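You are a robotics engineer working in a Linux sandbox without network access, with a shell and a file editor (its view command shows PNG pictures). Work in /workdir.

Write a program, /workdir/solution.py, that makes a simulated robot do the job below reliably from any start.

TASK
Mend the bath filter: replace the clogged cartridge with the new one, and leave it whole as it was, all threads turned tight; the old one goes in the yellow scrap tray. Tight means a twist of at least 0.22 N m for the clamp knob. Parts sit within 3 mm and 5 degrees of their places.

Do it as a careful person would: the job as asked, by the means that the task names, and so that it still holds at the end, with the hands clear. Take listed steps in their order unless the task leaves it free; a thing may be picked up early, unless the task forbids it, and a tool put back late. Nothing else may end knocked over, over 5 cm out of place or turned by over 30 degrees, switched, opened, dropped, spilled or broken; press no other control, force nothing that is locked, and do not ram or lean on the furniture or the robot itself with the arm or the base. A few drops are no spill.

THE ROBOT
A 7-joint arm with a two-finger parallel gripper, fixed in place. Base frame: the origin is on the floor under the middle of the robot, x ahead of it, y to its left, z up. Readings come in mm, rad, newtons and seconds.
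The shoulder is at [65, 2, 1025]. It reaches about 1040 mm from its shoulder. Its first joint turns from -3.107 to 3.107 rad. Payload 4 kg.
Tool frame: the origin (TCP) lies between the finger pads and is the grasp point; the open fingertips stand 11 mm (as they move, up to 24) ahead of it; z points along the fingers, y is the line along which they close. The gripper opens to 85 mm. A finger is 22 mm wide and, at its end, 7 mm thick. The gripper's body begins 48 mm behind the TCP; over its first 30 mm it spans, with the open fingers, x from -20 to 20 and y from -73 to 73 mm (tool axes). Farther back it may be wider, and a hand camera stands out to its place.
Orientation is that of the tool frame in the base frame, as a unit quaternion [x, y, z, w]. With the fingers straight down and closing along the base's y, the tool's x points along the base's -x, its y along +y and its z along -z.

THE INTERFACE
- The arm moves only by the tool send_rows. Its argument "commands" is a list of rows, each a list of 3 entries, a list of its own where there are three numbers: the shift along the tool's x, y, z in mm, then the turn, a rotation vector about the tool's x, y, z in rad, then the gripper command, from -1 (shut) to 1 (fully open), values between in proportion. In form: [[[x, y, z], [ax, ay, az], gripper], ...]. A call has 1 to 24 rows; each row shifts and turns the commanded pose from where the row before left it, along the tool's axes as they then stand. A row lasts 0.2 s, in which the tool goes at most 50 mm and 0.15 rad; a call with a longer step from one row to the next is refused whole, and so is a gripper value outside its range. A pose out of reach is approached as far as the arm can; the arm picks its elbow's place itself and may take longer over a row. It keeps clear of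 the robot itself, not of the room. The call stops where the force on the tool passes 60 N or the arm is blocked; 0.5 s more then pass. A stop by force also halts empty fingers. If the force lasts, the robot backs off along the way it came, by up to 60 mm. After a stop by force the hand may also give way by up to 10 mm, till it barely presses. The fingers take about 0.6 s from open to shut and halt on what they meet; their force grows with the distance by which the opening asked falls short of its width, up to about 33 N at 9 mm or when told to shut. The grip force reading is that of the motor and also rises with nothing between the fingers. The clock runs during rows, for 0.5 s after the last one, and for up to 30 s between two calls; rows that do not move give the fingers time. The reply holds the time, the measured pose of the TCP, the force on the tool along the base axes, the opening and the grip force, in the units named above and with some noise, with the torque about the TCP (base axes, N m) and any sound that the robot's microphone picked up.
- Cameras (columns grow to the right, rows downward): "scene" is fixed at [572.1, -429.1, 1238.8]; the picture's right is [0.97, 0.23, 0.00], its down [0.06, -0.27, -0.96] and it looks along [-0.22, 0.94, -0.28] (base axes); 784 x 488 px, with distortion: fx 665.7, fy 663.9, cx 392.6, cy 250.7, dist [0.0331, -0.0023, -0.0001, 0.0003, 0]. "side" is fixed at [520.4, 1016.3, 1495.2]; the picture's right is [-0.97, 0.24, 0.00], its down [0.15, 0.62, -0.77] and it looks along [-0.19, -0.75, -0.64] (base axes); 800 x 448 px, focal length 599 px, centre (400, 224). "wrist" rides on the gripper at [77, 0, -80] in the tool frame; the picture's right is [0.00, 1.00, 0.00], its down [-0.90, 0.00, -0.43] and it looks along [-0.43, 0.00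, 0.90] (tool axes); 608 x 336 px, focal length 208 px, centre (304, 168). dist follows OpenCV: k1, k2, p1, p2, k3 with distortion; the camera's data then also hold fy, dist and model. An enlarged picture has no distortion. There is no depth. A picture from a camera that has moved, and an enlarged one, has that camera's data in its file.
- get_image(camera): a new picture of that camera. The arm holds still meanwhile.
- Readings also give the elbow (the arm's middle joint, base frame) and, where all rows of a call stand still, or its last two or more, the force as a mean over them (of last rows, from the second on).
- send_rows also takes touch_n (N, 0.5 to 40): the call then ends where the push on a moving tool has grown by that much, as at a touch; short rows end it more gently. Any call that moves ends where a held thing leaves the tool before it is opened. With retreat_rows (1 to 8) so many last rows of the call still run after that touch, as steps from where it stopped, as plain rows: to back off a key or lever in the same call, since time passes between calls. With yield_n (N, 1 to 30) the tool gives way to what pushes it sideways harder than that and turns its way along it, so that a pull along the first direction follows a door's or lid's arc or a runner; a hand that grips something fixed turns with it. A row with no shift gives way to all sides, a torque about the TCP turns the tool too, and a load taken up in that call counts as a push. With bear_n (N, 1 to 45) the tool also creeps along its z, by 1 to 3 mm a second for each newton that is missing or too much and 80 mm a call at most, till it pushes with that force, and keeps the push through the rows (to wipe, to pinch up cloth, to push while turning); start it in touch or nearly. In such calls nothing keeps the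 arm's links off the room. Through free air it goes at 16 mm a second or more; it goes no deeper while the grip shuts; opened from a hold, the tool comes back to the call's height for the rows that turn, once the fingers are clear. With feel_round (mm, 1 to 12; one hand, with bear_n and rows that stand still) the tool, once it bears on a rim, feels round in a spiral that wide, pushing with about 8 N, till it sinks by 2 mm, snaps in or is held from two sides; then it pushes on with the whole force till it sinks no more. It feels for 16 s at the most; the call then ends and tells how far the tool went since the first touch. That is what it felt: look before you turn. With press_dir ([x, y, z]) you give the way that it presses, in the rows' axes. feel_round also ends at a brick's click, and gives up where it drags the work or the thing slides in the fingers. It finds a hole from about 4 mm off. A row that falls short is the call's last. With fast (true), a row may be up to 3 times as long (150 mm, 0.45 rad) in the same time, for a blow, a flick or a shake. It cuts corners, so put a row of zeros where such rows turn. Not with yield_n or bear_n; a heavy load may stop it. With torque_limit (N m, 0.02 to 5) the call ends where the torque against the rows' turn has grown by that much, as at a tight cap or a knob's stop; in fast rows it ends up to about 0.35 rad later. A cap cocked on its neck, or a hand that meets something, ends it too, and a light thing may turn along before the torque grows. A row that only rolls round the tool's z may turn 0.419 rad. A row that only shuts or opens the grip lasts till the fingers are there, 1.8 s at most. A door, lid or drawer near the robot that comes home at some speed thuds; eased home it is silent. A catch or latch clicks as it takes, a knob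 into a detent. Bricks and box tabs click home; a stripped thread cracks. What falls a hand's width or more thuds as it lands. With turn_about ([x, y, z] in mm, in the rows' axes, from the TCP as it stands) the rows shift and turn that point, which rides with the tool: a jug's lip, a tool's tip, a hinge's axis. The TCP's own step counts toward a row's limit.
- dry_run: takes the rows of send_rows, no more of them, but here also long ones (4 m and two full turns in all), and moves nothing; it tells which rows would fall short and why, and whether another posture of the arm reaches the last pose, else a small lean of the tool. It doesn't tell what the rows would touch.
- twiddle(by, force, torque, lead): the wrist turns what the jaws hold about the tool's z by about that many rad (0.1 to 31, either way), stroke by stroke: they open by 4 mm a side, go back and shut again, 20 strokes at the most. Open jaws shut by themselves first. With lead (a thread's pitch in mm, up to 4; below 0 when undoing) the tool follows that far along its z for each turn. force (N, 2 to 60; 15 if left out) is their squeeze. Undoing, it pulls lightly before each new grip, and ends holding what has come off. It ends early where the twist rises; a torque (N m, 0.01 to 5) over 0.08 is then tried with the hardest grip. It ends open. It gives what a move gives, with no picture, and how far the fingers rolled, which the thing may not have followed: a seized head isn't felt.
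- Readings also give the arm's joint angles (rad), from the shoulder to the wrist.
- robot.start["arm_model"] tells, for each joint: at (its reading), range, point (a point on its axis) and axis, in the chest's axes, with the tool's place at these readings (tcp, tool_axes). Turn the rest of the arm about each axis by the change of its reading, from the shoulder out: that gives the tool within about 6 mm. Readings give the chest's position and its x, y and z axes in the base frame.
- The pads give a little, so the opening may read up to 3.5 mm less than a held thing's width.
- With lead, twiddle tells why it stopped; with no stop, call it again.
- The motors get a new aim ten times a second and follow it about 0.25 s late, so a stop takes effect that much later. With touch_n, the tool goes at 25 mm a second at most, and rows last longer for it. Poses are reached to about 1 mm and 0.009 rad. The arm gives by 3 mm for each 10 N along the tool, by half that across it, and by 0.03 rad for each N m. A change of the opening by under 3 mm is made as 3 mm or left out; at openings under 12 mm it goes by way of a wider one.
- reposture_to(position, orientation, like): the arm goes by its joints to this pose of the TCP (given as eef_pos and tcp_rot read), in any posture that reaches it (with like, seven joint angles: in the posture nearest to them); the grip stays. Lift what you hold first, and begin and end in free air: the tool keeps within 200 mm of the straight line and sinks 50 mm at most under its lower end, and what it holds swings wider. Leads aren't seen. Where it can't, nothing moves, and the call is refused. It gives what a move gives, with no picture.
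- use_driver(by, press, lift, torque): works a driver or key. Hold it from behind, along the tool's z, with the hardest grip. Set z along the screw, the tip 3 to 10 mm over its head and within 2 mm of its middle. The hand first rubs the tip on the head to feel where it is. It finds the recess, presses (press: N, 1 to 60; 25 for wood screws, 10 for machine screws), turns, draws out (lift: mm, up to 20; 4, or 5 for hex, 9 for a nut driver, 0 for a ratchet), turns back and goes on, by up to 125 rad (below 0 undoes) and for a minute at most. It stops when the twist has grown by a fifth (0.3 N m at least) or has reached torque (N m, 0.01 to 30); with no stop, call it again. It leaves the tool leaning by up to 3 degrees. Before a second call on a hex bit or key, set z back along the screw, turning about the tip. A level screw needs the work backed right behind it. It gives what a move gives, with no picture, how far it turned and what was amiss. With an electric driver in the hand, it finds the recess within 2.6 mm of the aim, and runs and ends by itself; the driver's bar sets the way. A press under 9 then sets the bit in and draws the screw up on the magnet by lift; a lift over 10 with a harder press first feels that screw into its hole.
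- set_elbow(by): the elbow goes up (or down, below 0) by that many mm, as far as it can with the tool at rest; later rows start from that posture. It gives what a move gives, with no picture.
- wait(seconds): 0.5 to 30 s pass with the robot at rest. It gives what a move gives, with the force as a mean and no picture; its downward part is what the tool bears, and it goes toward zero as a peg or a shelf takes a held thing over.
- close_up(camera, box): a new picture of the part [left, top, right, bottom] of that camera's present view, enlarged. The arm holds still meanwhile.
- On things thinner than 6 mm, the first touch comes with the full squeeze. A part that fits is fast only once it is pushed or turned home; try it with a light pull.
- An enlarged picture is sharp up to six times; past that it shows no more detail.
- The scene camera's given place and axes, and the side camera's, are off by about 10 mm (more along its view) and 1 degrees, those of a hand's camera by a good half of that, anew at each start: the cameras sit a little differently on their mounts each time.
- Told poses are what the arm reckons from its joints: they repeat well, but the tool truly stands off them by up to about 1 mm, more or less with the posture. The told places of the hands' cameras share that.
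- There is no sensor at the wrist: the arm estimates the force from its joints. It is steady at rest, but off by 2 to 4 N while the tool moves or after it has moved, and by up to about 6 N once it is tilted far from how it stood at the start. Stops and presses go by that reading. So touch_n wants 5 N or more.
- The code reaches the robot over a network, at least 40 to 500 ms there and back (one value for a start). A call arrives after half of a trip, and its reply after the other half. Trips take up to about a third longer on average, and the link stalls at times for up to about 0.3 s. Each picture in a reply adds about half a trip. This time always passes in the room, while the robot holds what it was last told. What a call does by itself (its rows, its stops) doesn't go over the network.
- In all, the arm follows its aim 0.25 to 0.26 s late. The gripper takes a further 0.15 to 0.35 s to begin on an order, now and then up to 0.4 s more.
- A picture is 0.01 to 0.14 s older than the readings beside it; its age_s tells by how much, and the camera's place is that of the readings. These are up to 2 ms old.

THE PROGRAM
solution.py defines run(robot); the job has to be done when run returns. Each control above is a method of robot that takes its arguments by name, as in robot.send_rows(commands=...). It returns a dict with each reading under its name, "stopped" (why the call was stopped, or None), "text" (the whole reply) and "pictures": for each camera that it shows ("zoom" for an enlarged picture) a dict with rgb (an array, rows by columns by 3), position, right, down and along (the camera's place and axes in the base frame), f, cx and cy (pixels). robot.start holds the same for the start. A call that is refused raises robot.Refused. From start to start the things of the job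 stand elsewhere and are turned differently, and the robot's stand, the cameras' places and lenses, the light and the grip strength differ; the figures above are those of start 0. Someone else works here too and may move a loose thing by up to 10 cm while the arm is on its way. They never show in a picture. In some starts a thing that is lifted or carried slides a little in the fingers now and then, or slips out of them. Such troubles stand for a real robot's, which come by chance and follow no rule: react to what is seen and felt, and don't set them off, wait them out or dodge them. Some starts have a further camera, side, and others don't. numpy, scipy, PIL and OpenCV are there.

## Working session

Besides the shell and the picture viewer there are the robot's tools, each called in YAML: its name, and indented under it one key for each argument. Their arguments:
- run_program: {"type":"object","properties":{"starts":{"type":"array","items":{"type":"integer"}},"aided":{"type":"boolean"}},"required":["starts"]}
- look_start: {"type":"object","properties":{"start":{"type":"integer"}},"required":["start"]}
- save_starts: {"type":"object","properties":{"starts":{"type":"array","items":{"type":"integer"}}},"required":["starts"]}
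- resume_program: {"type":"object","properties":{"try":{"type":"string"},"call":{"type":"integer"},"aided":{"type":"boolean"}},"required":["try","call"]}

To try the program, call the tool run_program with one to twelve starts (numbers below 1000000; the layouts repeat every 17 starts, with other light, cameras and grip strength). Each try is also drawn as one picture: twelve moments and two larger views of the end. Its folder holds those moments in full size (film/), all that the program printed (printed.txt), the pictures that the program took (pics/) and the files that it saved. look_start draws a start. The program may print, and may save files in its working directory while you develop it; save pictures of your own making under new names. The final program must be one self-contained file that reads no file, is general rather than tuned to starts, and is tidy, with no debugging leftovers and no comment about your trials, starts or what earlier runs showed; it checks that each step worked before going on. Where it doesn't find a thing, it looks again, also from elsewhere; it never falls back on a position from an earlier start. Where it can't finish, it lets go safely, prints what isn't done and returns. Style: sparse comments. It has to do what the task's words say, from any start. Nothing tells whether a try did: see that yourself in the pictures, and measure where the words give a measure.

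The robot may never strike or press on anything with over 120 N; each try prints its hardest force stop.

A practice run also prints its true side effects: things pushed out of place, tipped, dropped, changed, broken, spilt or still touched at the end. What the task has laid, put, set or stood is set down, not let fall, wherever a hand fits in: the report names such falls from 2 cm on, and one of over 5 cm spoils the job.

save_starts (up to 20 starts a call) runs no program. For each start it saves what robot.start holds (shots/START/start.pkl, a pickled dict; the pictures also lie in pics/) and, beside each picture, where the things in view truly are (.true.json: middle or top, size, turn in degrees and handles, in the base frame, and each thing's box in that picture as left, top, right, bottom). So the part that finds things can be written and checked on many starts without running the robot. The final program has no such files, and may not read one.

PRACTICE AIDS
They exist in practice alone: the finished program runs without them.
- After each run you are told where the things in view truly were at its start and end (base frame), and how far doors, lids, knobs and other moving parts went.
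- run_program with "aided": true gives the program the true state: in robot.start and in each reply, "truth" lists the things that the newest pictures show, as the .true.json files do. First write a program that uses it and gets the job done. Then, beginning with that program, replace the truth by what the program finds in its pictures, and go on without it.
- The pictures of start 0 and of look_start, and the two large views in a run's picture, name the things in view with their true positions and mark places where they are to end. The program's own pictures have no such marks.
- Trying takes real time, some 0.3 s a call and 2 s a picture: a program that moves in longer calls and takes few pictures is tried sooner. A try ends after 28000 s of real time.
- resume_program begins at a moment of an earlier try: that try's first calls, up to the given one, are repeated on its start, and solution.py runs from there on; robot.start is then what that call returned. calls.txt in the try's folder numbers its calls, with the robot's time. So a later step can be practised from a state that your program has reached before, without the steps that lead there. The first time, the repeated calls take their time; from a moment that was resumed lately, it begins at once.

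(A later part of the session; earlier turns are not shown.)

```bash
cd /workdir && cat src/d_job.py
```

```text
# ---------------------------------------------------------------- the job

PITCH = 1.25
ANY_TILT = tuple(np.arange(0.3, 3, 0.3))


def station(point):
    """A pose from which the wrist camera overlooks the bench round the point."""
    azimuth = bearing(point)
    out = np.clip(apart(point, SHOULDER) - 40, 400, 650)
    return within_reach(Pose(SHOULDER * [1, 1, 0] + out * heading(azimuth) + (point[2] + 370) * UP, aim(azimuth, 0.36)))


def grasp(part, spin, lean):
    """The tool's pose in the part's frame, with the pads on the part's axis."""
    R = aim(spin, lean)
    return Pose(-(part.grip - 4 * abs(np.sin(lean))) * UP - (fingertip(part.width) - 8) * R[:, 2], R)


def opening_for(part):
    return min(1.5 * part.width, 85)


def upright(pose):
    return Pose(pose.p, swing(pose.axis, UP) @ pose.R)


class Job:
    def __init__(self, robot):
        self.arm, self.bench = Arm(robot), None
        self.held = None                      # the part in the fingers
        self.hold = self.first_hold = None    # its pose in the tool's frame, now and when it was gripped

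    # ------------------------------------------------------------ finding things

    def sight_knob(self, camera, near=None):
        """The knob on the filter, as this camera sees it, and the close-up that shows it."""
        wide = self.arm.look(camera)
        for guess in red_patches(wide):
            if has_blue_under(wide, guess) if near is None else np.linalg.norm(guess - near) < 100:
                view = self.arm.look(camera, wide.box(guess, 34))
                for top in red_patches(view):
                    pose, merit = verified(KNOB, Pose(top), view, (100, 0.01))
                    if merit > 0.6 and apart(pose.p, SHOULDER) < 900:
                        return pose, view
        return None, None

    def find_filter(self):
        arm = self.arm
        level = max(arm.pose.p[2], 1130) - 370
        for azimuth in (None, 0.2, 0.8, 1.4, -0.4, -1.0):
            if azimuth is not None:
                arm.reposture(station(SHOULDER * [1, 1, 0] + 500 * heading(azimuth) + level * UP))
            for camera in arm.cameras:
                knob, _ = self.sight_knob(camera)
                if knob:
                    arm.reposture(station(np.r_[knob.p[:2], max(knob.p[2] - KNOB_TOP, level - 30)]))
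                    knob, _ = self.sight_knob('wrist', knob.p)
                if knob:
                    return knob
        raise Mishap('the filter is nowhere to be seen')

    def calibrate(self):
        """Views of the knob from all round give both its place and how the wrist camera sits."""
        knob = self.find_filter()
        views, tops = [], []
        for lean, roll, height in ((0.4, 0, 110), (0, 0, 60), (0, 2, 35), (0, -2, 35), (0, 0, 35)):
            self.arm.move(within_reach(Pose(knob.p + height * UP, aim(bearing(knob.p), lean, roll))))
            seen, view = self.sight_knob('wrist', knob.p)
            if not seen:
                raise Mishap('the knob was lost from sight')
            views.append(view)
            tops.append(seen.p)
            A = np.block([[np.eye(3), -v.told.R] for v in views] + [[np.zeros((3, 3)), 0.15 * np.eye(3)]])
            knob = Pose(np.linalg.lstsq(A, np.r_[np.ravel(tops), 0, 0, 0], rcond=None)[0][:3], seen.R)
        knob, share, mount = refine(KNOB, upright(knob), views, (20, 0.003), (12, 10, 8, 5, 3, 1.5, 1, 1), True)
        if share < 0.8:
            raise Mishap('the views of the knob disagree')
        self.arm.mount, self.bench = mount, Bench(knob.p - KNOB_TOP * UP)

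    def survey(self):
        bench, trays = self.bench, []
        across = heading(bearing(bench.foot) + np.pi / 2)
        for side in (0, 230, -230):
            self.arm.move(station(bench.foot + side * across))
            view = self.arm.look()
            bench.note(view)
            trays.append(bench.find_tray(view, bench.foot, 550))
        bench.tray = max(trays, key=lambda found: found[1])[0]
        if not bench.tray:
            raise Mishap('the scrap tray is nowhere to be seen')
        self.locate(NEW, bench.foot, 450)
        bench.clear_away(NEW)

    def inspect(self, part, guess):
        """The part's exact pose if it is still about where it was, else None."""
        view = self.arm.close_up(part.middle(guess), part.height / 2 + 20)
        pose, merit = verified(part, guess, view, (10, 0.03))
        return pose if merit else None

    def spot(self, part, near, radius, tilts):
        bench = self.bench
        places = bench.z + np.array([0, BASE_TOP, SEATS[part] - part.height]), tilts, bench.bears
        guess = search(part, self.arm.look(), near, radius, *places)
        if guess:
            reach = part.height / 2 + 20
            return search(part, self.arm.close_up(part.middle(guess), reach + 10), part.middle(guess), reach, *places)

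    def locate(self, part, near, radius=300):
        """Find a part wherever it has got to, looking from one place after another."""
        near = np.r_[near[:2], self.bench.z]
        offsets = [0 * UP, *(200 * heading(bearing(near) + a) for a in (1.6, -1.6, 3.1, 0))]
        for i, offset in enumerate(offsets * 2):
            self.travel(station(near + offset))
            tilts = part.rests + (ANY_TILT if i >= len(offsets) else ())
            pose = self.spot(part, near + offset, radius, tilts)
            if pose:
                self.bench.poses[part] = pose
                return
        raise Mishap(f'the {part.name} is nowhere to be seen')

    # ------------------------------------------------------------ getting about

    def body(self):
        points = hand_points(self.arm.opening)
        return np.vstack([points, self.hold.at(self.held.hull())]) if self.held else points

    def gap(self, tools, body, relief):
        points = np.concatenate([tool.at(body) for tool in tools])
        return np.min(points[:, 2] - self.bench.lookup(relief, points))

    def route(self, goal):
        """Up, across and down to the goal, no higher than it takes; None if there is no way."""
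        start, body = self.arm.pose, self.body()
        relief = np.maximum(grown(self.bench.relief(self.held), 20), self.bench.z + 25)
        needs = [min(self.gap([end], body, relief) - 1, 10) for end in (start, goal)]
        for z in max(start.p[2], goal.p[2]) + np.arange(0, 300, 15):
            a, b = (within_reach(end.shifted((z - end.p[2]) * UP)) for end in (start, goal))
            legs = (start, a, needs[0]), (a, b, 10), (b, goal, needs[1])
            if all(self.gap(path(p, q, 15, 0.2), body, relief) >= need for p, q, need in legs):
                return [a, b, goal]

    def travel(self, goal):
        way = self.route(goal)
        if not way:
            raise Mishap('there is no clear way')
        self.arm.move(*way)

    def plan(self, part, tools, rise):
        """The first of these tool poses that is clear and within reach, and the way to a point above it."""
        relief, body = grown(self.bench.relief(part), 7), hand_points(opening_for(part))
        for tool in tools:
            over = tool.shifted(rise * UP)
            if excess(over) < 0 and abs(roll_of(tool)) < 2.7 and self.gap([tool], body, relief) > 2:
                way = self.route(over)
                if way and self.arm.can_follow([*way, tool]):
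                    return tool, way
        raise Mishap(f'the hand has no room for the {part.name}')

    # ------------------------------------------------------------ picking up

    def grasps(self, part, pose, roll):
        """Tool poses that hold the part, the handiest first."""
        rated = []
        if pose.tilt < 0.15:
            first = np.pi / 12 if part is KNOB else bearing(pose.p) - yaw_of(pose.R)
            over_stud = Pose(self.bench.foot + (STUD_TOP + part.height + 15) * UP)
            for lean in np.arange(0, 0.8, 0.06):
                if excess(over_stud @ grasp(part, bearing(over_stud.p), lean)) < (0 if part is KNOB else -5):
                    for spin in first + np.arange(12) * np.pi / 6:
                        tool = pose @ grasp(part, spin, lean)
                        rated.append((abs(roll_of(tool) - roll) + (30 if part is KNOB else 4) * lean, tool))
        else:
            end = 0 if pose.tilt < 2 else np.pi / 2
            for pose in [pose] + [part.reversed(pose)] * part.reversible:
                skyward = np.arctan2(pose.R[2, 1], pose.R[2, 0])
                for spin in skyward + np.arange(0, 2 * np.pi, np.pi if pose.tilt < 3 else np.pi / 6):
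                    for lean in np.arange(-2.4, 2.41, 0.1):
                        tool = pose @ grasp(part, spin, lean)
                        rated.append(((np.pi - tool.tilt) ** 2 + (abs(lean) - end) ** 2 + 0.1 * abs(roll_of(tool)), tool))
        return [tool for _, tool in sorted(rated, key=lambda entry: entry[0])]

    def approach(self, part, roll=0.0):
        """Bring the open fingers round the part, making sure on the way that it is still there."""
        arm, pose = self.arm, self.bench.poses[part]
        arm.grip(opening_for(part))
        rise = 32 if pose.tilt < 0.15 else part.radius + 45
        tool, way = self.plan(part, self.grasps(part, pose, roll), rise)
        arm.move(*way)
        for height, allowed in ((rise, 12), (rise, 2), (0, 5)):
            seen = self.inspect(part, pose)
            if not seen or np.linalg.norm(seen.p - pose.p) > allowed:
                raise Mishap(f'the {part.name} has moved')
            tool, pose = tool.shifted(seen.p - pose.p), seen
            self.bench.record(part, pose)
            if allowed > 2:
                arm.settle(tool.shifted(height * UP))
            elif arm.touch(tool, 8):
                raise Mishap(f'the fingers met something by the {part.name}')

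    def holds(self, part):
        return abs(self.arm.opening - part.width) < 6 and self.arm.reading['gripper_force'] > 5

    def shut_on(self, part):
        self.arm.grip(0)
        if not self.holds(part):
            raise Mishap(f'the fingers missed the {part.name}')

    def raise_clear(self):
        pose = self.arm.pose @ self.hold
        rise = self.bench.z + STUD_TOP + 12 + self.held.height - pose.p[2] if self.bench.on_stud(pose) else 25
        self.arm.move(self.arm.pose.shifted(max(rise, 0) * UP), step=15)

    def lift(self, part):
        pose = self.bench.poses[part]
        if part.reversible and np.linalg.norm(pose.p - self.arm.pose.p) > part.height / 2:
            pose = self.bench.poses[part] = part.reversed(pose)
        self.held, self.hold = part, self.arm.pose.inverse() @ pose
        self.check_hold()
        self.first_hold = self.hold
        self.raise_clear()
        self.secure()

    def secure(self):
        """Put the part back if it has slid so far that it may fall."""
        part, origin = self.held, self.bench.poses[self.held]
        self.check_hold()
        if np.linalg.norm(self.hold.p - self.first_hold.p) > part.grip - 3 and apart(origin.p, self.arm.pose.p) < 60:
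            if self.bench.on_stud(origin):
                self.lower_over_stud(origin, 0)
                self.release()
            else:
                self.arm.move(self.tool_for(origin, 12), step=25)
                self.set_down(origin)
            raise Mishap(f'the {part.name} slid in the fingers')

    def check_hold(self):
        """See how the part now sits in the fingers; returns its pose."""
        part, guess = self.held, self.arm.pose @ self.hold
        if not self.holds(part):
            raise Mishap(f'the {part.name} slipped out')
        view = self.arm.close_up(part.middle(guess), part.height / 2 + 20)
        fits = [verified(part, guess.shifted(-slide * UP), view, (8, 0.08)) for slide in (0, 6, 12)]
        pose, merit = max(fits, key=lambda fit: fit[1])
        if merit:
            self.hold = self.arm.pose.inverse() @ pose
        return self.arm.pose @ self.hold

    def take(self, part):
        """Get the part into a grip that is fit for the job, standing it up first if need be."""
        for _ in range(4):
            if not self.held:
                self.approach(part)
                self.shut_on(part)
                self.lift(part)
            lean = np.pi - self.hold.tilt
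            if self.bench.poses[part].tilt < 0.15 and (part is not KNOB or lean < 0.12):
                return
            self.park()
        raise Mishap(f'there is no good grip on the {part.name}')

    # ------------------------------------------------------------ putting down

    def carry(self, places, rise, roll=0.0, tilt=0.0):
        """Carry the held part to above the first of these places that will do, and return its pose there."""
        part, held = self.held, self.hold.inverse()
        rest = turn(tilt * held.R[:, 1] * -np.sign(np.cross(held.R[:, 1], held.axis)[2] or 1)) if tilt else np.eye(3)
        tools = []
        for place in places:
            first = roll - roll_of(Pose(place, rest) @ held)
            tools += [Pose(place, turn((first + extra) * UP) @ rest) @ held
                      for extra in sorted(np.arange(-2.5, 2.6, 0.5), key=abs)]
        tool, way = self.plan(part, tools, rise)
        goal = tool @ self.hold
        if way[0].p[2] > self.arm.pose.p[2] + 20:
            self.arm.move(way.pop(0))
            self.secure()
        self.arm.move(*way)
        return goal

    def tool_for(self, goal, height):
        now = self.arm.pose @ self.hold
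        return Pose(goal.p + height * UP, swing(now.axis, goal.axis) @ now.R) @ self.hold.inverse()

    def line_up(self, goal, height):
        self.check_hold()
        self.arm.settle(self.tool_for(goal, height))

    def touch_down(self, goal, force, allowed):
        """Lower the held part till it bears; True if that is at the goal's height."""
        for _ in range(2):
            self.arm.touch(self.tool_for(goal, -6), force)
            if self.check_hold().p[2] - goal.p[2] < allowed:
                return True
            if self.arm.reading['force'][2] > 4:
                break
        return False

    def release(self):
        part = self.held
        self.bench.poses[part] = self.arm.pose @ self.hold
        self.held = None
        self.arm.grip(opening_for(part))
        self.withdraw()
        pose = self.inspect(part, self.bench.poses[part])
        if not pose:
            raise Mishap(f'the {part.name} did not stay put')
        self.bench.record(part, pose)

    def withdraw(self):
        self.arm.move(within_reach(self.arm.pose.shifted(40 * UP)), step=20)

    def set_down(self, goal):
        self.line_up(goal, 12)
        if not self.touch_down(goal, 6, 5):
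            raise Mishap(f'something is in the way of the {self.held.name}')
        self.release()

    def park(self):
        part = self.held
        tilt = np.pi / 2 if self.bench.poses[part].tilt > 2 else 0.0
        self.set_down(self.carry([spot + part.rise(tilt) * UP for spot in self.bench.free_spots(part)], 35, tilt=tilt))

    def scrap(self):
        bench = self.bench
        for _ in range(3):
            goal = self.carry([bench.tray.p + (OLD.height + 4) * UP], TRAY_TOP + 25)
            tray, _ = bench.find_tray(self.arm.look(), bench.tray.p, 150)
            if not tray:
                self.travel(station(bench.tray.p))
                bench.tray = bench.find_tray(self.arm.look(), bench.tray.p, 300)[0] or bench.tray
            elif apart(tray.p, bench.tray.p) > 20:
                bench.tray = tray
            else:
                self.set_down(goal)
                if bench.in_tray(OLD, bench.poses[OLD]):
                    return
                break
        raise Mishap('the clogged cartridge is not in the tray')

    def lower_over_stud(self, goal, short):
        """Lower the held part from above the stud till it is at most that far short of the goal."""
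        part = self.held
        height = self.check_hold().p[2] - goal.p[2]
        self.arm.settle(self.tool_for(goal, height))
        if height > 30:
            if self.arm.touch(self.tool_for(goal, 26), 8):
                raise Mishap(f'the {part.name} caught on the way down')
            self.line_up(goal, 26)
        if not self.touch_down(goal, 6, short + 3.5):
            self.arm.send([[STILL, STILL, -1]] * 2, bear_n=8, feel_round=5, press_dir=(-self.arm.pose.R[2]).tolist())
            if self.check_hold().p[2] - goal.p[2] > short + 3.5:
                raise Mishap(f'the {part.name} did not go home')

    def bring_to_stud(self, roll=0.0, short=0.0):
        part = self.held
        clear = STUD_TOP + 15 + part.height - SEATS[part]
        self.lower_over_stud(self.carry([self.bench.seat(part).p + clear * UP], 0, roll).shifted(-clear * UP), short)

    def fit(self):
        part = self.held
        self.bring_to_stud()
        self.release()
        if not self.bench.is_seated(part):
            raise Mishap(f'the {part.name} does not sit right')

    # ------------------------------------------------------------ the knob's thread

    def seize_knob(self, roll):
        """With the fingers round the knob, roll back and shut them on two of its flats."""
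        arm = self.arm
        arm.grip(opening_for(KNOB) - 6)
        arm.roll(roll_of(arm.pose) - roll)
        knob = self.inspect(KNOB, self.bench.poses[KNOB])
        if not knob or not self.bench.on_stud(knob):
            raise Mishap('the knob is not on the stud')
        knob = upright(knob)
        self.bench.record(KNOB, knob)
        spin = bearing(knob.p) + roll - yaw_of(knob.R)
        arm.settle(knob @ grasp(KNOB, spin - wrap(spin - np.pi / 12, np.pi / 6), 0))
        self.shut_on(KNOB)
        return knob.p[2] - self.bench.seat(KNOB).p[2]

    def knob_is_free(self):
        """A light pull, which is undone if the thread holds."""
        z = self.arm.pose.p[2]
        self.arm.shift(-5)
        if self.arm.pose.p[2] - z > 3 and self.arm.reading['force'][2] > -4:
            return True
        self.arm.shift(5)
        return False

    def undo_knob(self):
        self.approach(KNOB, -np.pi / 2)
        for _ in range(30):
            risen = self.seize_knob(-np.pi / 2)
            self.arm.roll(-np.pi)
            self.arm.shift(-PITCH / 2)
            if risen > 3 and self.knob_is_free():
                self.bench.poses[KNOB] = self.bench.poses[KNOB].shifted(5 * UP)
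                return self.lift(KNOB)
        raise Mishap('the knob does not come off')

    def start_thread(self):
        self.bring_to_stud(roll=2, short=6.5)
        for _ in range(3):
            self.arm.roll(roll_of(self.arm.pose) + 2, 0.2, bear_n=6)
            if not self.knob_is_free():
                self.bench.poses[KNOB], self.held = self.check_hold(), None
                return
            self.arm.roll(-4)
            self.touch_down(self.bench.seat(KNOB), 6, 10)
        raise Mishap('the thread does not take')

    def run_down(self):
        if np.linalg.norm(self.arm.pose.p - self.bench.poses[KNOB].p) > 15:
            self.approach(KNOB, np.pi / 2)
        for _ in range(30):
            proud = self.seize_knob(np.pi / 2)
            if self.arm.roll(np.pi, 0.4 if proud > 2 else 0.06, torque_limit=0.45) and proud < 2:
                return
        raise Mishap('the knob does not go home')

    def turn_till_slip(self):
        """Turn on in small steps; True once the knob stays behind the pads under their full grip."""
        arm = self.arm
        self.seize_knob(1.0)
        gripped = arm.pose.inverse() @ self.bench.poses[KNOB]
        for _ in range(20):
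            arm.roll(0.09, 0.035)
            expected = arm.pose @ gripped
            knob = self.inspect(KNOB, expected)
            if not knob:
                raise Mishap('the knob was lost from sight')
            if wrap(yaw_of(knob.R @ expected.R.T), np.pi / 3) > 0.13:
                return True
        return False

    def tighten(self):
        self.run_down()
        if not any(self.turn_till_slip() for _ in range(3)):
            raise Mishap('the knob still turns freely')
        self.arm.grip(opening_for(KNOB))
        self.withdraw()

    # ------------------------------------------------------------ the whole

    def recover(self, part):
        """After a mishap: get clear, and find the part again unless it is still in the fingers."""
        arm = self.arm
        if self.held and self.holds(self.held):
            return self.raise_clear()
        lost, self.held = self.held, None
        near = arm.pose.p if lost else self.bench.poses[part].p
        arm.grip(opening_for(part))
        self.withdraw()
        pose = not lost and self.inspect(part, self.bench.poses[part])
        if not pose or np.linalg.norm(pose.p - near) > 2:
            self.locate(part, near)

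    def persist(self, step, part=None):
        for tries in range(9):
            try:
                if tries and part:
                    self.recover(part)
                return step()
            except Mishap as mishap:
                print(f'Mishap: {mishap}.')
        raise Mishap('too many mishaps')

    def steps(self):
        def shift(part, put):
            return lambda: (self.take(part), put()), part

        return [('finding the filter', self.calibrate, None),
                ('finding the tray and the new cartridge', self.survey, None),
                ('undoing the knob', self.undo_knob, KNOB),
                ('putting the knob aside', *shift(KNOB, self.park)),
                ('taking the bowl off', *shift(BOWL, self.park)),
                ('scrapping the clogged cartridge', *shift(OLD, self.scrap)),
                ('fitting the new cartridge', *shift(NEW, self.fit)),
                ('fitting the bowl', *shift(BOWL, self.fit)),
                ('starting the knob', *shift(KNOB, self.start_thread)),
                ('tightening the knob', self.tighten, KNOB)]


def run(robot):
    job = Job(robot)
    steps = job.steps()
    try:
        while steps:
            job.persist(*steps[0][1:])
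            steps.pop(0)
        job.travel(station(job.bench.foot))
    except Mishap:
        print('Not done:', ', '.join(step[0] for step in steps))
```

```bash
cd /workdir && cat src/a_vision.py
```

```text
"""Mend the bath filter: knob off, bowl off, swap the cartridge, bowl on, knob tight.

Lengths are in mm, angles in rad. A part's frame lies in the middle of its top face, z along its axis.
"""
from dataclasses import dataclass

import cv2
import numpy as np
from scipy.spatial.transform import Rotation

UP = np.array([0.0, 0.0, 1.0])


# ---------------------------------------------------------------- geometry

def turn(vector):
    return Rotation.from_rotvec(vector).as_matrix()


def angle_of(R):
    return Rotation.from_matrix(R).magnitude()


def unit(v):
    return v / np.maximum(np.linalg.norm(v, axis=-1, keepdims=True), 1e-9)


def heading(angle):
    return np.stack([np.cos(angle), np.sin(angle), 0 * angle], -1)


def wrap(angle, period=2 * np.pi):
    return (angle + period / 2) % period - period / 2


def apart(a, b):
    return np.linalg.norm((a - b)[..., :2], axis=-1)


def swing(a, b):
    """The shortest rotation that takes direction a to direction b."""
    normal = np.cross(a, b)
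    return turn(unit(normal) * np.arctan2(np.linalg.norm(normal), a @ b))


class Pose:
    def __init__(self, p, R=np.eye(3)):
        self.p, self.R = np.array(p, float), np.array(R, float)

    def __matmul__(self, other):
        return Pose(self.at(other.p), self.R @ other.R)

    def at(self, points):
        return np.asarray(points) @ self.R.T + self.p

    def local(self, points):
        return (points - self.p) @ self.R

    def inverse(self):
        return Pose(-self.p @ self.R, self.R.T)

    def shifted(self, by):
        return Pose(self.p + by, self.R)

    def nudged(self, twist):
        return self @ Pose(twist[:3], turn(twist[3:6]))

    @property
    def axis(self):
        return self.R[:, 2]

    @property
    def tilt(self):
        return np.arccos(np.clip(self.R[2, 2], -1, 1))


# ---------------------------------------------------------------- the parts

@dataclass(frozen=True)
class Part:
    name: str
    colour: str
    height: float
    drums: tuple      # visible cylinders: (radius, top, bottom)
    bores: tuple      # visible holes: (radius, z)
    solid: tuple      # outer profile: (radius, z)
    width: float      # where it is gripped
    grip: float       # depth of the pads under the top face
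    rests: tuple      # tilts at which it can lie
    reversible: bool = False

    @property
    def radius(self):
        return self.drums[0][0]

    def rise(self, tilt):
        """Height of the top's middle over the part's lowest point."""
        return max(r * np.sin(tilt) - z * np.cos(tilt) for r, z in self.solid)

    def middle(self, pose):
        return pose.at([0, 0, -self.height / 2])

    def reversed(self, pose):
        return pose.nudged([0, 0, -self.height, np.pi, 0, 0])

    def hull(self):
        ring = heading(np.linspace(0, 2 * np.pi, 12, endpoint=False))
        return np.vstack([r * ring + z * UP for r, z in self.solid])


KNOB = Part('clamp knob', 'red', 26, ((21, -2, -18),), (),
            ((21, 0), (21, -19), (10, -26)), 42, 12, (0, 0.66, np.pi / 2, np.pi))
BOWL = Part('filter bowl', 'blue', 132, ((19, 0, -20), (41.6, -124, -131.3)), ((4.7, 0),),
            ((19, 0), (41.5, -22), (41.5, -132)), 38, 8, (0, np.pi / 2))
OLD, NEW = (Part(name, colour, 100, ((28, 0, -99.5),), ((12.85, 0), (12.85, -99.5)),
                 ((28, 0), (28, -100)), 56, 16, (0, np.pi / 2), True)
            for name, colour in (('clogged cartridge', 'brown'), ('new cartridge', 'white')))


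def lobed_rings():
    a = np.linspace(0, 2 * np.pi, 360, endpoint=False)
    ring = 21.05 * (1 + 0.07 * np.cos(6 * a))[:, None] * heading(a)
    return np.vstack([0.82 * ring, ring - 3.9 * UP, ring - 18.2 * UP])


KNOB_POINTS = lobed_rings()


def outline(part, eyes, count):
    """Edge points, their tangents and their visibility, for each eye given in the part's frame."""
    ring = heading(np.linspace(0, 2 * np.pi, count, endpoint=False))
    along = np.cross(UP, ring)
    points, tangents, seen = [], [], []

    def add(P, T, visible):
        shape = (len(eyes), P.shape[-2])
        points.append(np.broadcast_to(P, shape + (3,)))
        tangents.append(np.broadcast_to(T, shape + (3,)))
        seen.append(np.broadcast_to(visible, shape))

    height, out = eyes[:, 2:], np.linalg.norm(eyes[:, :2], axis=1, keepdims=True)
    bearing = np.arctan2(eyes[:, 1:2], eyes[:, :1])
    for radius, top, bottom in part.drums:
        facing = eyes @ ring.T > radius
        add(radius * ring + top * UP, along, facing | (height > top))
        add(radius * ring + bottom * UP, along, facing | (height < bottom))
        z = np.linspace(top, bottom, int(count * (top - bottom) / (6 * radius)) + 2)[1:-1]
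        for side in (-1, 1):
            flank = bearing + side * np.arccos(np.minimum(radius / np.maximum(out, 1e-6), 1))
            add(radius * heading(flank) + z[:, None] * UP, UP, out > 1.3 * radius)
    for radius, z in part.bores:
        add(radius * ring[::2] + z * UP, along[::2], height > 15 if z == 0 else height < z - 15)
    return np.concatenate(points, 1), np.concatenate(tangents, 1), np.concatenate(seen, 1)


# ---------------------------------------------------------------- pictures

def sample(image, pixels):
    flat = pixels.reshape(-1, 2).astype(np.float32)
    padded = np.pad(flat, ((0, -len(flat) % 1024), (0, 0))).reshape(-1, 1024, 2)
    values = cv2.remap(image, padded, None, cv2.INTER_LINEAR, borderMode=cv2.BORDER_REPLICATE)
    return values.reshape((-1,) + image.shape[2:])[:len(flat)].reshape(pixels.shape[:-1] + image.shape[2:])


def ramp(x, low, high):
    return np.clip((x - low) / (high - low), 0, 1).astype(np.float32)


def fingertip(opening):
    """How far the fingertips stand ahead of the TCP."""
    return np.interp(opening, [0, 20, 40, 56, 70, 85], [24, 23.7, 22, 19.5, 16, 11])


class Lens:
    def __init__(self, camera, picture):
        self.camera, self.f = camera, picture['f']
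        self.centre, self.size = np.array([picture['cx'], picture['cy']]), np.array(picture['rgb'].shape[1::-1])

    def project(self, points, camera=None):
        q = (camera or self.camera).local(points)
        return q[..., :2] / np.maximum(q[..., 2:], 1) * self.f + self.centre - 0.5

    def at_depth(self, pixel, depth):
        return self.camera.at(np.r_[(pixel + 0.5 - self.centre) / self.f, 1] * depth)

    def scale(self, points):
        """Pixels per mm."""
        return self.f / np.maximum(self.camera.local(points)[..., 2], 1)

    def frames(self, pixels):
        return np.all((pixels > 2) & (pixels < self.size - 3), -1)

    def box(self, point, radius):
        """The part of the picture that shows a ball round the point."""
        half = self.size / 2 * np.clip(2 * radius * self.scale(point) / self.size[1], 1 / 6, 0.98)
        middle = np.clip(self.project(point), half, self.size - half)
        return [int(x) for x in np.r_[middle - half, middle + half]]


def camera_of(picture):
    axes = np.array([picture['right'], picture['down'], picture['along']]).T
    return Pose(picture['position'], Rotation.from_matrix(axes).as_matrix())


class View(Lens):
    """A picture with its camera; for the wrist camera also the hand that is in it."""

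    def __init__(self, picture, mount=np.zeros(6), hand=None, opening=85.0):
        self.told = camera_of(picture)
        super().__init__(self.told.nudged(mount), picture)
        self.hand, self.opening = hand, opening
        self.rgb = cv2.GaussianBlur(np.asarray(picture['rgb'], np.float32), (0, 0), 1.0)
        r, g, b = cv2.split(np.log(self.rgb + 10))
        self.light, self.green, self.warm = (r + g + b) / 3, g - (r + b) / 2, r - b

    def shows(self, points):
        """Which points are in the picture and not behind a finger."""
        inside = self.frames(self.project(points))
        if self.hand is not None:
            eye, q = self.hand.local(self.camera.p), self.hand.local(points)
            for x in (12, 4, -4, -12):
                share = (eye[0] - x) / np.maximum(eye[0] - q[..., 0], 1e-3)
                back = fingertip(self.opening) + 2 - (eye[2] + share * (q[..., 2] - eye[2]))
                out = abs(eye[1] + share * (q[..., 1] - eye[1])) - self.opening / 2
                inside &= ~((share < 1) & (back > 0) & (out > -1) & (out < 10 + 0.6 * back))
        return inside

    def likeness(self, colour):
        green, warm = self.green, self.warm
        if colour == 'red':
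            return ramp(-green, 0.08, 0.2) * ramp(warm, 0.15, 0.35)
        if colour == 'blue':
            return ramp(-warm, 0.2, 0.45)
        if colour == 'yellow':
            return ramp(green, 0.2, 0.35) * ramp(warm, 0.6, 0.9)
        if colour == 'brown':
            return ramp(warm, 0.25, 0.4) * ramp(green, -0.06, -0.02) * ramp(-green, -0.25, -0.17)
        return ramp(-abs(green), -0.06, -0.03) * ramp(-abs(warm - 0.03), -0.25, -0.15) * ramp(self.light, 4.2, 4.9)

    def contrast(self, colour):
        """Channels in which the edges of a thing of that colour stand out, against the local brightness."""
        mix = {'red': [[0.8, -0.8, 0], [0, 0, 0], [0, 0, 0]],
               'blue': [[0.2, 0.2, 0.2], [-1.2, 0, 1.2], [0, 0, 0]],
               'brown': [[0.33, 0.33, 0.33], [-1, 2, -1], [1, 0, -1]],
               'white': [[0.33, 0.33, 0.33], [-2, 4, -2], [0.7, 0, -0.7]]}[colour]
        return cv2.merge([*cv2.split(self.rgb @ np.float32(mix).T), self.rgb.mean(-1) + 10])


# ---------------------------------------------------------------- fitting parts to pictures

def normals_at(view, points, tangents):
    d = unit(view.project(points + 0.2 * tangents) - view.project(points))
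    return np.stack([d[..., 1], -d[..., 0]], -1)


def expected_edges(part, pose, view):
    if part is KNOB:
        normals = heading(np.linspace(0, 2 * np.pi, 120, endpoint=False))[:, :2]
        points = KNOB_POINTS[np.argmax(view.project(pose.at(KNOB_POINTS)) @ normals.T, 0)]
    else:
        points, tangents, seen = (a[0] for a in outline(part, pose.local(view.camera.p)[None], 72))
        points = points[seen]
        normals = normals_at(view, pose.at(points), tangents[seen] @ pose.R.T)
    shown = view.shows(pose.at(points))
    return points[shown], normals[shown]


def nearest_edges(image, pixels, normals, span):
    """The offset along each normal of the best edge within span pixels, and its strength."""
    steps = np.arange(-np.ceil(span) - 2, np.ceil(span) + 3)
    across = normals[:, ::-1] * [1, -1]
    line = pixels[:, None] + steps[:, None] * normals[:, None]
    profile = np.mean([sample(image, line + k * across[:, None]) for k in (-1.5, 0, 1.5)], 0)
    slope = np.linalg.norm(profile[:, 2:, :3] - profile[:, :-2, :3], axis=-1) / profile[..., 3].mean(1)[:, None]
    left, mid, right = slope[:, :-2], slope[:, 1:-1], slope[:, 2:]
    merit = np.sqrt(np.minimum(mid, 0.4)) * np.exp(-(steps[2:-2] / span) ** 2) * ((mid >= left) & (mid > right))
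    best = np.arange(len(pixels)), merit.argmax(1)
    peak = (right - left)[best] / np.maximum(2 * (2 * mid - left - right)[best], 1e-6)
    return steps[2:-2][best[1]] + np.clip(peak, -0.5, 0.5), ramp(mid[best], 0.015, 0.08) * (merit[best] > 0)


def refine(part, pose, views, slack=(20, 0.3), spans=(5, 3, 1.5, 0.8, 0.6), calibrate=False):
    """Fit the pose to the edges in the views; slack is how far (mm, rad) it may stray from the guess.

    Returns the pose, the share of its outline that lies on edges, and the camera's mounting error.
    """
    images = [view.contrast(part.colour) for view in views]
    prior = np.array([slack[0]] * 3 + [slack[1]] * 2 + [1 if part is KNOB else 1e-4] + ([10] * 3 + [0.02] * 3) * calibrate)
    x, share = np.zeros(len(prior)), 0.0
    for span in spans:
        now, found = pose.nudged(x), []
        for view, image in zip(views, images):
            if calibrate:
                view.camera = view.told.nudged(x[6:])
            points, normals = expected_edges(part, now, view)
            if len(points) < 12:
                return pose, 0.0, x[6:]
            pixels, scale = view.project(now.at(points)), float(view.scale(now.p))
            offsets, strength = nearest_edges(image, pixels, normals, max(span * scale, 2))
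            tolerance = max(span * scale / 3, 0.6)
            found.append((view, points, normals, np.sum(pixels * normals, 1) + offsets, strength, tolerance))

        def misses(x):
            moved = pose.nudged(x)
            return [(np.sum(view.project(moved.at(points), view.told.nudged(x[6:]) if calibrate else None)
                            * normals, 1) - target) / tolerance
                    for view, points, normals, target, _, tolerance in found]

        strengths = np.concatenate([f[4] for f in found])
        for _ in range(4):
            miss = np.concatenate(misses(x))
            weight = strengths / (1 + miss ** 2)
            J = np.stack([(np.concatenate(misses(x + 1e-4 * e)) - miss) / 1e-4 for e in np.eye(len(x))], 1)
            stiffness = 3 / prior ** 2
            x = x - np.linalg.solve(J.T * weight @ J + np.diag(stiffness), J.T * weight @ miss + stiffness * x)
        share = np.mean(strengths * (abs(np.concatenate(misses(x))) < 1.5))
    return pose.nudged(x), share, x[6:]


def colour_points(part):
    radius, top, bottom = part.drums[0]
    ring = 0.72 * radius * heading(np.linspace(0, 2 * np.pi, 8, endpoint=False))
    return np.vstack([ring + (top + share * (bottom - top)) * UP for share in (0.02, 0.3, 0.85)])


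def scores(part, view, tops, turns, blur):
    """How well the picture's edges and colours suit each of many poses."""
    sigma = max(0.7, blur * float(view.scale(tops.mean(0))))
    image = cv2.GaussianBlur(view.contrast(part.colour), (0, 0), sigma)
    dy, dx = (d[..., :3] * (2 + 2 * sigma) / image[..., 3:] for d in np.gradient(image, axis=(0, 1)))
    tensor = cv2.merge([np.sum(a * b, -1) for a, b in ((dx, dx), (dx, dy), (dy, dy))])
    likeness, result = view.likeness(part.colour), []
    for i in range(0, len(tops), 2000):
        p, R = tops[i:i + 2000, None], turns[i:i + 2000].transpose(0, 2, 1)
        points, tangents, seen = outline(part, ((view.camera.p - p) @ R.transpose(0, 2, 1))[:, 0], 24)
        points = points @ R + p
        pixels = view.project(points)
        nx, ny = np.moveaxis(normals_at(view, points, tangents @ R), -1, 0)
        xx, xy, yy = np.moveaxis(sample(tensor, pixels), -1, 0)
        across = np.maximum(xx * nx * nx + 2 * xy * nx * ny + yy * ny * ny, 0)
        edge = ramp(np.sqrt(across), 0.03, 0.3) * (across / (xx + yy + 1e-6)) ** 2 * view.frames(pixels)
        colour = sample(likeness, view.project(colour_points(part) @ R + p)).mean(1)
        result.append(np.sum(edge * seen, 1) / seen.sum(1) * colour ** 2)
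    return np.concatenate(result)


def verified(part, pose, view, slack=(20, 0.2), span=5):
    """The refined pose and its merit, which is 0 if the picture doesn't bear it out."""
    spins = (0, 0.35, -0.35) if part is KNOB else (0,)
    pose, share, _ = max((refine(part, pose.nudged([0, 0, 0, 0, 0, spin]), [view], slack, (span, 3, 1.5, 0.8, 0.6))
                          for spin in spins), key=lambda fit: fit[1])
    points = pose.at(colour_points(part))
    shown = view.shows(points)
    colour = sample(view.likeness(part.colour), view.project(points))[shown].sum() / max(shown.sum(), 8)
    return pose, share * colour * (share > 0.5 and colour > 0.5)


def search(part, view, near, radius, floors, tilts, possible):
    """The best pose of the part at rest on any of the floors, within the radius; None if it isn't there."""
    depth = (part.drums[0][1] + part.drums[0][2]) / 2
    steps = np.arange(-radius, radius + 1, 4.0)
    grid = np.stack(np.meshgrid(steps, steps, [0]), -1).reshape(-1, 3)
    grid = grid[np.linalg.norm(grid, axis=1) <= radius] + near * [1, 1, 0]
    side = int(part.radius * view.scale(np.r_[near[:2], floors[0] + 30])) | 1
    patches = cv2.blur(view.likeness(part.colour), (side, side))
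    tops, turns = [], []
    for floor in floors:
        for tilt in tilts:
            middles = grid + (floor + part.rise(tilt) + depth * np.cos(tilt)) * UP
            pixels = view.project(middles)
            middles = middles[(sample(patches, pixels) > 0.3) & view.frames(pixels) & possible(middles, floor)]
            for way in np.radians(np.arange(0, 180 if part.reversible else 360, 12)) if 0 < tilt < 3 else [0.0]:
                R = turn(way * UP) @ turn([0, tilt, 0])
                tops.append(middles - depth * R[:, 2])
                turns.append(np.broadcast_to(R, (len(middles), 3, 3)))
    tops, turns = np.concatenate(tops), np.concatenate(turns)
    rating = scores(part, view, tops, turns, 2.0) if len(tops) else np.zeros(1)
    best, merit, least = None, 0, max(0.06, 0.4 * rating.max())
    for _ in range(8):
        i = rating.argmax()
        if rating[i] < least:
            break
        pose, value = verified(part, Pose(tops[i], turns[i]), view, (4, 0.15), 4)
        if value > merit + 0.02:
            best, merit = pose, value
        rating[(np.linalg.norm(tops - tops[i], axis=1) < 12) & (turns[:, :, 2] @ turns[i, :, 2] > 0.85)] = 0
    return best
```

```bash
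cd /workdir && cat src/b_bench.py src/c_arm.py
```

```text
def red_patches(view):
    """Where the knob's top would be for each compact red patch, ranged by the patch's size."""
    count, _, stats, centres = cv2.connectedComponentsWithStats(np.uint8(view.likeness('red') > 0.5))
    for (_, _, width, height, area), centre in zip(stats[1:], centres[1:]):
        if area > max(60, 0.55 * width * height) and max(width, height) < 2 * min(width, height):
            yield view.at_depth(centre, view.f * 43 / width) + 10 * UP


def has_blue_under(view, top):
    pixels = view.project(top - np.arange(25, 165, 4.0)[:, None] * UP)
    return np.sum(sample(view.likeness('blue'), pixels) * view.frames(pixels)) > 1.5


# ---------------------------------------------------------------- the bench

CELL = 4.0
KNOB_TOP, STUD_TOP, BASE_TOP, TRAY_TOP = 194, 180, 36, 35
SEATS = {KNOB: KNOB_TOP, BOWL: 168, OLD: 144, NEW: 144}
TRAY_HALF = np.array([75.0, 70.0])


def grown(image, by):
    size = 2 * int(np.ceil(by / CELL)) + 1
    return cv2.dilate(image, cv2.getStructuringElement(cv2.MORPH_ELLIPSE, (size, size)))


class Bench:
    """A map of the bench round the filter's foot, and where the parts were last seen."""

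    def __init__(self, foot):
        self.foot, self.z = foot, foot[2]
        steps = np.arange(-700, 700, CELL)
        self.points = foot + np.stack(np.meshgrid(steps, steps, [0]), -1)[:, :, 0]
        self.bare = np.zeros(self.points.shape[:2], bool)
        self.pale = self.bare.copy()
        self.extent = np.zeros(self.bare.shape, np.uint8)
        self.tray = None
        self.poses = {part: self.seat(part) for part in (KNOB, BOWL, OLD)}

    def seat(self, part):
        return Pose(self.foot + SEATS[part] * UP)

    def on_stud(self, pose):
        return apart(pose.p, self.foot) < 15 and pose.tilt < 0.3

    def is_seated(self, part):
        pose = self.poses[part]
        return self.on_stud(pose) and pose.tilt < 0.06 and abs(pose.p[2] - self.seat(part).p[2]) < 3

    def record(self, part, pose):
        """Note a part's pose; one that is seated also tells where the stud is."""
        self.poses[part] = pose
        if self.is_seated(part):
            off = (pose.p - self.foot) * [1, 1, 0]
            self.foot = self.foot + off * (1 if np.linalg.norm(off) > 3 else 0.25)

    def bears(self, points, floor):
        """Whether there is anything at that height for a part to rest on."""
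        return self.lookup(self.extent, points) > 0 if floor == self.z else apart(points, self.foot) < 130

    def in_tray(self, part, pose):
        return np.all(abs(self.tray.local(pose.at(part.hull()))[:, :2]) < TRAY_HALF + 4)

    def cells(self, points):
        index = np.round((points[..., :2] - self.points[0, 0, :2]) / CELL).astype(np.int32)
        return np.clip(index, 0, len(self.points) - 1)

    def lookup(self, grid, points):
        index = self.cells(points)
        return grid[index[..., 1], index[..., 0]]

    def flatten(self, view, image, height=0):
        """The picture laid onto the map, 0 where the camera doesn't see it."""
        points = self.points + height * UP
        return sample(image, view.project(points)) * view.shows(points)

    def bare_in(self, view):
        """Which cells have the colour that prevails round the filter."""
        green, warm, light = (self.flatten(view, c) for c in (view.green, view.warm, view.light))
        distance = apart(self.points, self.foot)
        around = (light > 0) & (distance > 100) & (distance < 220)
        return ((abs(green - np.median(green[around])) < 0.05) & (abs(warm - np.median(warm[around])) < 0.2)
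                & (light > np.median(light[around]) - 0.7))

    def note(self, view):
        self.bare |= cv2.medianBlur(np.uint8(self.bare_in(view)), 5) > 0
        self.pale |= self.flatten(view, view.likeness('white')) > 0.3
        patches, _ = cv2.findContours(np.uint8(self.bare), cv2.RETR_EXTERNAL, cv2.CHAIN_APPROX_SIMPLE)
        cv2.fillConvexPoly(self.extent, cv2.convexHull(max(patches, key=cv2.contourArea)), 1)

    def find_tray(self, view, near, radius):
        """The yellow rectangle of the tray's size that stands out best (or None), and its merit."""
        yellow = self.flatten(view, view.likeness('yellow'), TRAY_TOP / 2)
        other = self.flatten(view, ramp(view.green, 0, 0.04) * ramp(-view.warm, -0.3, -0.2), TRAY_TOP / 2)
        steps = np.arange(-120, 121, CELL)
        window = np.stack(np.meshgrid(steps, steps, [0]), -1)[:, :, 0]
        best, merit = None, 0.35
        for yaw in np.radians(np.arange(0, 180, 6)):
            out = np.max(abs(window @ turn(yaw * UP))[..., :2] - TRAY_HALF, -1)
            kernel = np.float32(1.0 * (out < 4) - 1.0 * (out >= 4) * (out < 24)) / np.sum(out < 4)
            rating = cv2.filter2D(yellow - 0.5 * other, -1, kernel) * (apart(self.points, near) < radius)
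            if rating.max() > merit:
                best, merit = Pose(self.points.reshape(-1, 3)[rating.argmax()], turn(yaw * UP)), rating.max()
        return best, merit

    def relief(self, without=None):
        """The height of what stands on each cell."""
        heights = np.float32(np.where(self.bare, 0, np.where(self.pale, 15, 45)))

        def stamp(points, draw=cv2.fillConvexPoly):
            mask = np.zeros_like(heights)
            draw(mask, cv2.convexHull(self.cells(points)), float(points[:, 2].max() - self.z))
            np.maximum(heights, mask, out=heights)

        ring = heading(np.linspace(0, 2 * np.pi, 16, endpoint=False))
        if self.tray:
            corners = self.tray.at([[x * TRAY_HALF[0], y * TRAY_HALF[1], TRAY_TOP] for x in (-1, 1) for y in (-1, 1)])
            heights[apart(self.points, self.tray.p) < 130] = 0
            stamp(corners, lambda mask, hull, z: cv2.polylines(mask, [hull], True, z, 2))
        if without not in self.poses or not self.on_stud(self.poses[without]):
            stamp(self.foot + 8 * ring + STUD_TOP * UP)
        for part, pose in self.poses.items():
            if part is not without:
                stamp(pose.at(part.hull()))
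        return heights + self.z

    def clear_away(self, part):
        """Mark as bare the patch that a part covers or hides."""
        self.bare |= (apart(self.points, self.poses[part].p) < 60) & (apart(self.points, self.foot) > 105)

    def free_spots(self, part):
        """Places to stand a part on, the roomiest near the filter first."""
        relief = self.relief(part)
        room = cv2.distanceTransform(np.uint8(self.bare & (relief == self.z)), cv2.DIST_L2, 5) * CELL
        tall = cv2.distanceTransform(np.uint8(relief < self.z + 50), cv2.DIST_L2, 5) * CELL
        rating = (np.minimum(room, 85) + 0.5 * np.minimum(tall, 150) - 0.08 * apart(self.points, self.foot)
                  - np.maximum(apart(self.points, SHOULDER) - 620, 0) - np.maximum(400 - apart(self.points, SHOULDER), 0))
        rating[room < part.radius + 15] = -np.inf
        for _ in range(5):
            if np.isfinite(rating.max()):
                spot = self.points.reshape(-1, 3)[rating.argmax()]
                rating[apart(self.points, spot) < 60] = -np.inf
                yield spot


# ---------------------------------------------------------------- the arm

SHOULDER = np.array([65.0, 2.0, 1025.0])
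WRIST, REACH = 310, 716     # from the TCP back to the wrist, and from there to the shoulder
FLIP = np.diag([1.0, -1.0, -1.0])
STILL = [0, 0, 0]


class Mishap(Exception):
    """A step went wrong; it may be tried again."""


def aim(azimuth, lean=0.0, roll=0.0):
    """Fingers down and leaning towards the azimuth, where the camera also is unless rolled away."""
    return turn(azimuth * UP) @ turn([0, -lean, 0]) @ turn(roll * UP) @ FLIP


def bearing(p):
    return np.arctan2(p[1] - SHOULDER[1], p[0] - SHOULDER[0])


def yaw_of(R):
    _, _, z, w = Rotation.from_matrix(R).as_quat()
    return wrap(2 * np.arctan2(z, w))


def roll_of(tool):
    return wrap(yaw_of(tool.R @ FLIP) - bearing(tool.p))


def excess(tool):
    """How far the pose lies outside the arm's reach, seen from above."""
    wrist = tool.p - WRIST * tool.axis - SHOULDER
    return np.hypot(*wrist[:2]) - np.sqrt(max(REACH ** 2 - wrist[2] ** 2, 0))


def within_reach(tool):
    return tool.shifted(-max(excess(tool), 0) * heading(bearing(tool.p - WRIST * tool.axis)))


def path(start, goal, step, spin):
    """Poses along a straight line, turning the way round that keeps the last joint off its stop."""
    change = goal.R @ start.R.T
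    yaw = roll_of(goal) - roll_of(start) + wrap(bearing(goal.p) - bearing(start.p))
    yaw += wrap(yaw_of(change) - yaw)
    lean = Rotation.from_matrix(turn(-yaw * UP) @ change).as_rotvec()
    count = int(max(np.linalg.norm(goal.p - start.p) / step, np.hypot(yaw, np.linalg.norm(lean)) / spin)) + 1
    return [Pose(start.p + t * (goal.p - start.p), turn(t * yaw * UP) @ turn(t * lean) @ start.R)
            for t in np.linspace(0, 1, count + 1)[1:]]


def hand_points(opening):
    """Points on the gripper, its camera and the wrist, in the tool's frame."""
    def box(*spans):
        axes = [np.linspace(low, high, int(abs(high - low) / 16) + 2) for low, high in spans]
        return np.stack(np.meshgrid(*axes), -1).reshape(-1, 3)

    half, tip = opening / 2, fingertip(opening)
    finger = [box((-11, 11), (half, half + 8), (tip - 30, tip)), box((-16, 16), (half, half + 32), (-48, tip - 40))]
    ring = heading(np.linspace(0, 2 * np.pi, 12, endpoint=False))
    return np.vstack([*finger, *(points * [1, -1, 1] for points in finger),
                      box((-20, 20), (-73, 73), (-78, -48)), box((-62, 100), (-20, 20), (-112, -78)),
                      box((0, 85), (-45, 45), (-160, -145)), *(46 * ring - z * UP for z in range(110, 370, 25))])


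class Arm:
    def __init__(self, robot):
        self.robot, self.reading, self.command = robot, robot.start, 1.0
        self.cameras = robot.start['pictures']
        self.eye = self.pose.inverse() @ camera_of(self.cameras['wrist'])
        self.mount = np.zeros(6)

    @property
    def pose(self):
        return Pose(self.reading['eef_pos'], Rotation.from_quat(self.reading['tcp_rot']).as_matrix())

    @property
    def opening(self):
        return self.reading['opening']

    def look(self, camera='wrist', box=None):
        reply = self.robot.close_up(camera=camera, box=box) if box else self.robot.get_image(camera=camera)
        picture = reply['pictures']['zoom' if box else camera]
        return View(picture, self.mount, self.pose, self.opening) if camera == 'wrist' else View(picture)

    def close_up(self, point, radius):
        lens = Lens((self.pose @ self.eye).nudged(self.mount), self.cameras['wrist'])
        return self.look('wrist', lens.box(point, radius))

    def send(self, rows, **limits):
        """Run the rows; True if one of the given limits ended them."""
        for i in range(0, len(rows), 24):
            self.reading = self.robot.send_rows(commands=rows[i:i + 24], **limits)
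            why = self.reading['stopped']
            if why and (not limits or 'left the tool' in why):
                raise Mishap(why)
            if why:
                return True
        return False

    def rows(self, goals, step, spin):
        poses = [self.pose]
        for goal in goals:
            poses += path(poses[-1], goal, step, spin)
        changes = [a.inverse() @ b for a, b in zip(poses, poses[1:])]
        return [[c.p.tolist(), Rotation.from_matrix(c.R).as_rotvec().tolist(), self.command] for c in changes]

    def can_follow(self, goals):
        try:
            return 'would fall short' not in self.robot.dry_run(commands=self.rows(goals, 150, 0.5))
        except self.robot.Refused:
            return False

    def is_at(self, goal, distance, angle):
        return np.linalg.norm(goal.p - self.pose.p) < distance and angle_of(goal.R @ self.pose.R.T) < angle

    def move(self, *goals, step=40):
        for goal in goals:
            if not self.is_at(goal, 0.5, 0.005):
                self.send(self.rows([goal], step, 0.14))
            if not self.is_at(goal, 12, 0.1):
                raise Mishap('the arm fell short')

    def settle(self, goal):
        for _ in range(2):
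            self.move(goal, step=15)

    def touch(self, goal, force):
        """Move gently; True if something pushed back on the way."""
        return self.send(self.rows([goal], 20, 0.1), touch_n=force)

    def reposture(self, goal):
        like = [float(bearing(goal.p)), 0.36, 0, 1.2, 0, 1.22, 0]
        try:
            self.reading = self.robot.reposture_to(
                position=goal.p.tolist(), orientation=Rotation.from_matrix(goal.R).as_quat().tolist(), like=like)
        except self.robot.Refused:
            pass
        self.move(goal)

    def grip(self, opening):
        command = min(opening, 85) / 42.5 - 1
        if command != self.command:
            self.command = command
            self.send([[STILL, STILL, command]])

    def shift(self, z):
        self.send([[[0, 0, z], STILL, self.command], [STILL, STILL, self.command], [STILL, STILL, self.command]])

    def roll(self, angle, rate=0.4, **limits):
        """Turn about the fingers' direction; above 0 is clockwise, seen from the wrist."""
        count = int(abs(angle) / rate) + 1
        return self.send([[STILL, [0, 0, angle / count], self.command]] * count, **limits)
```

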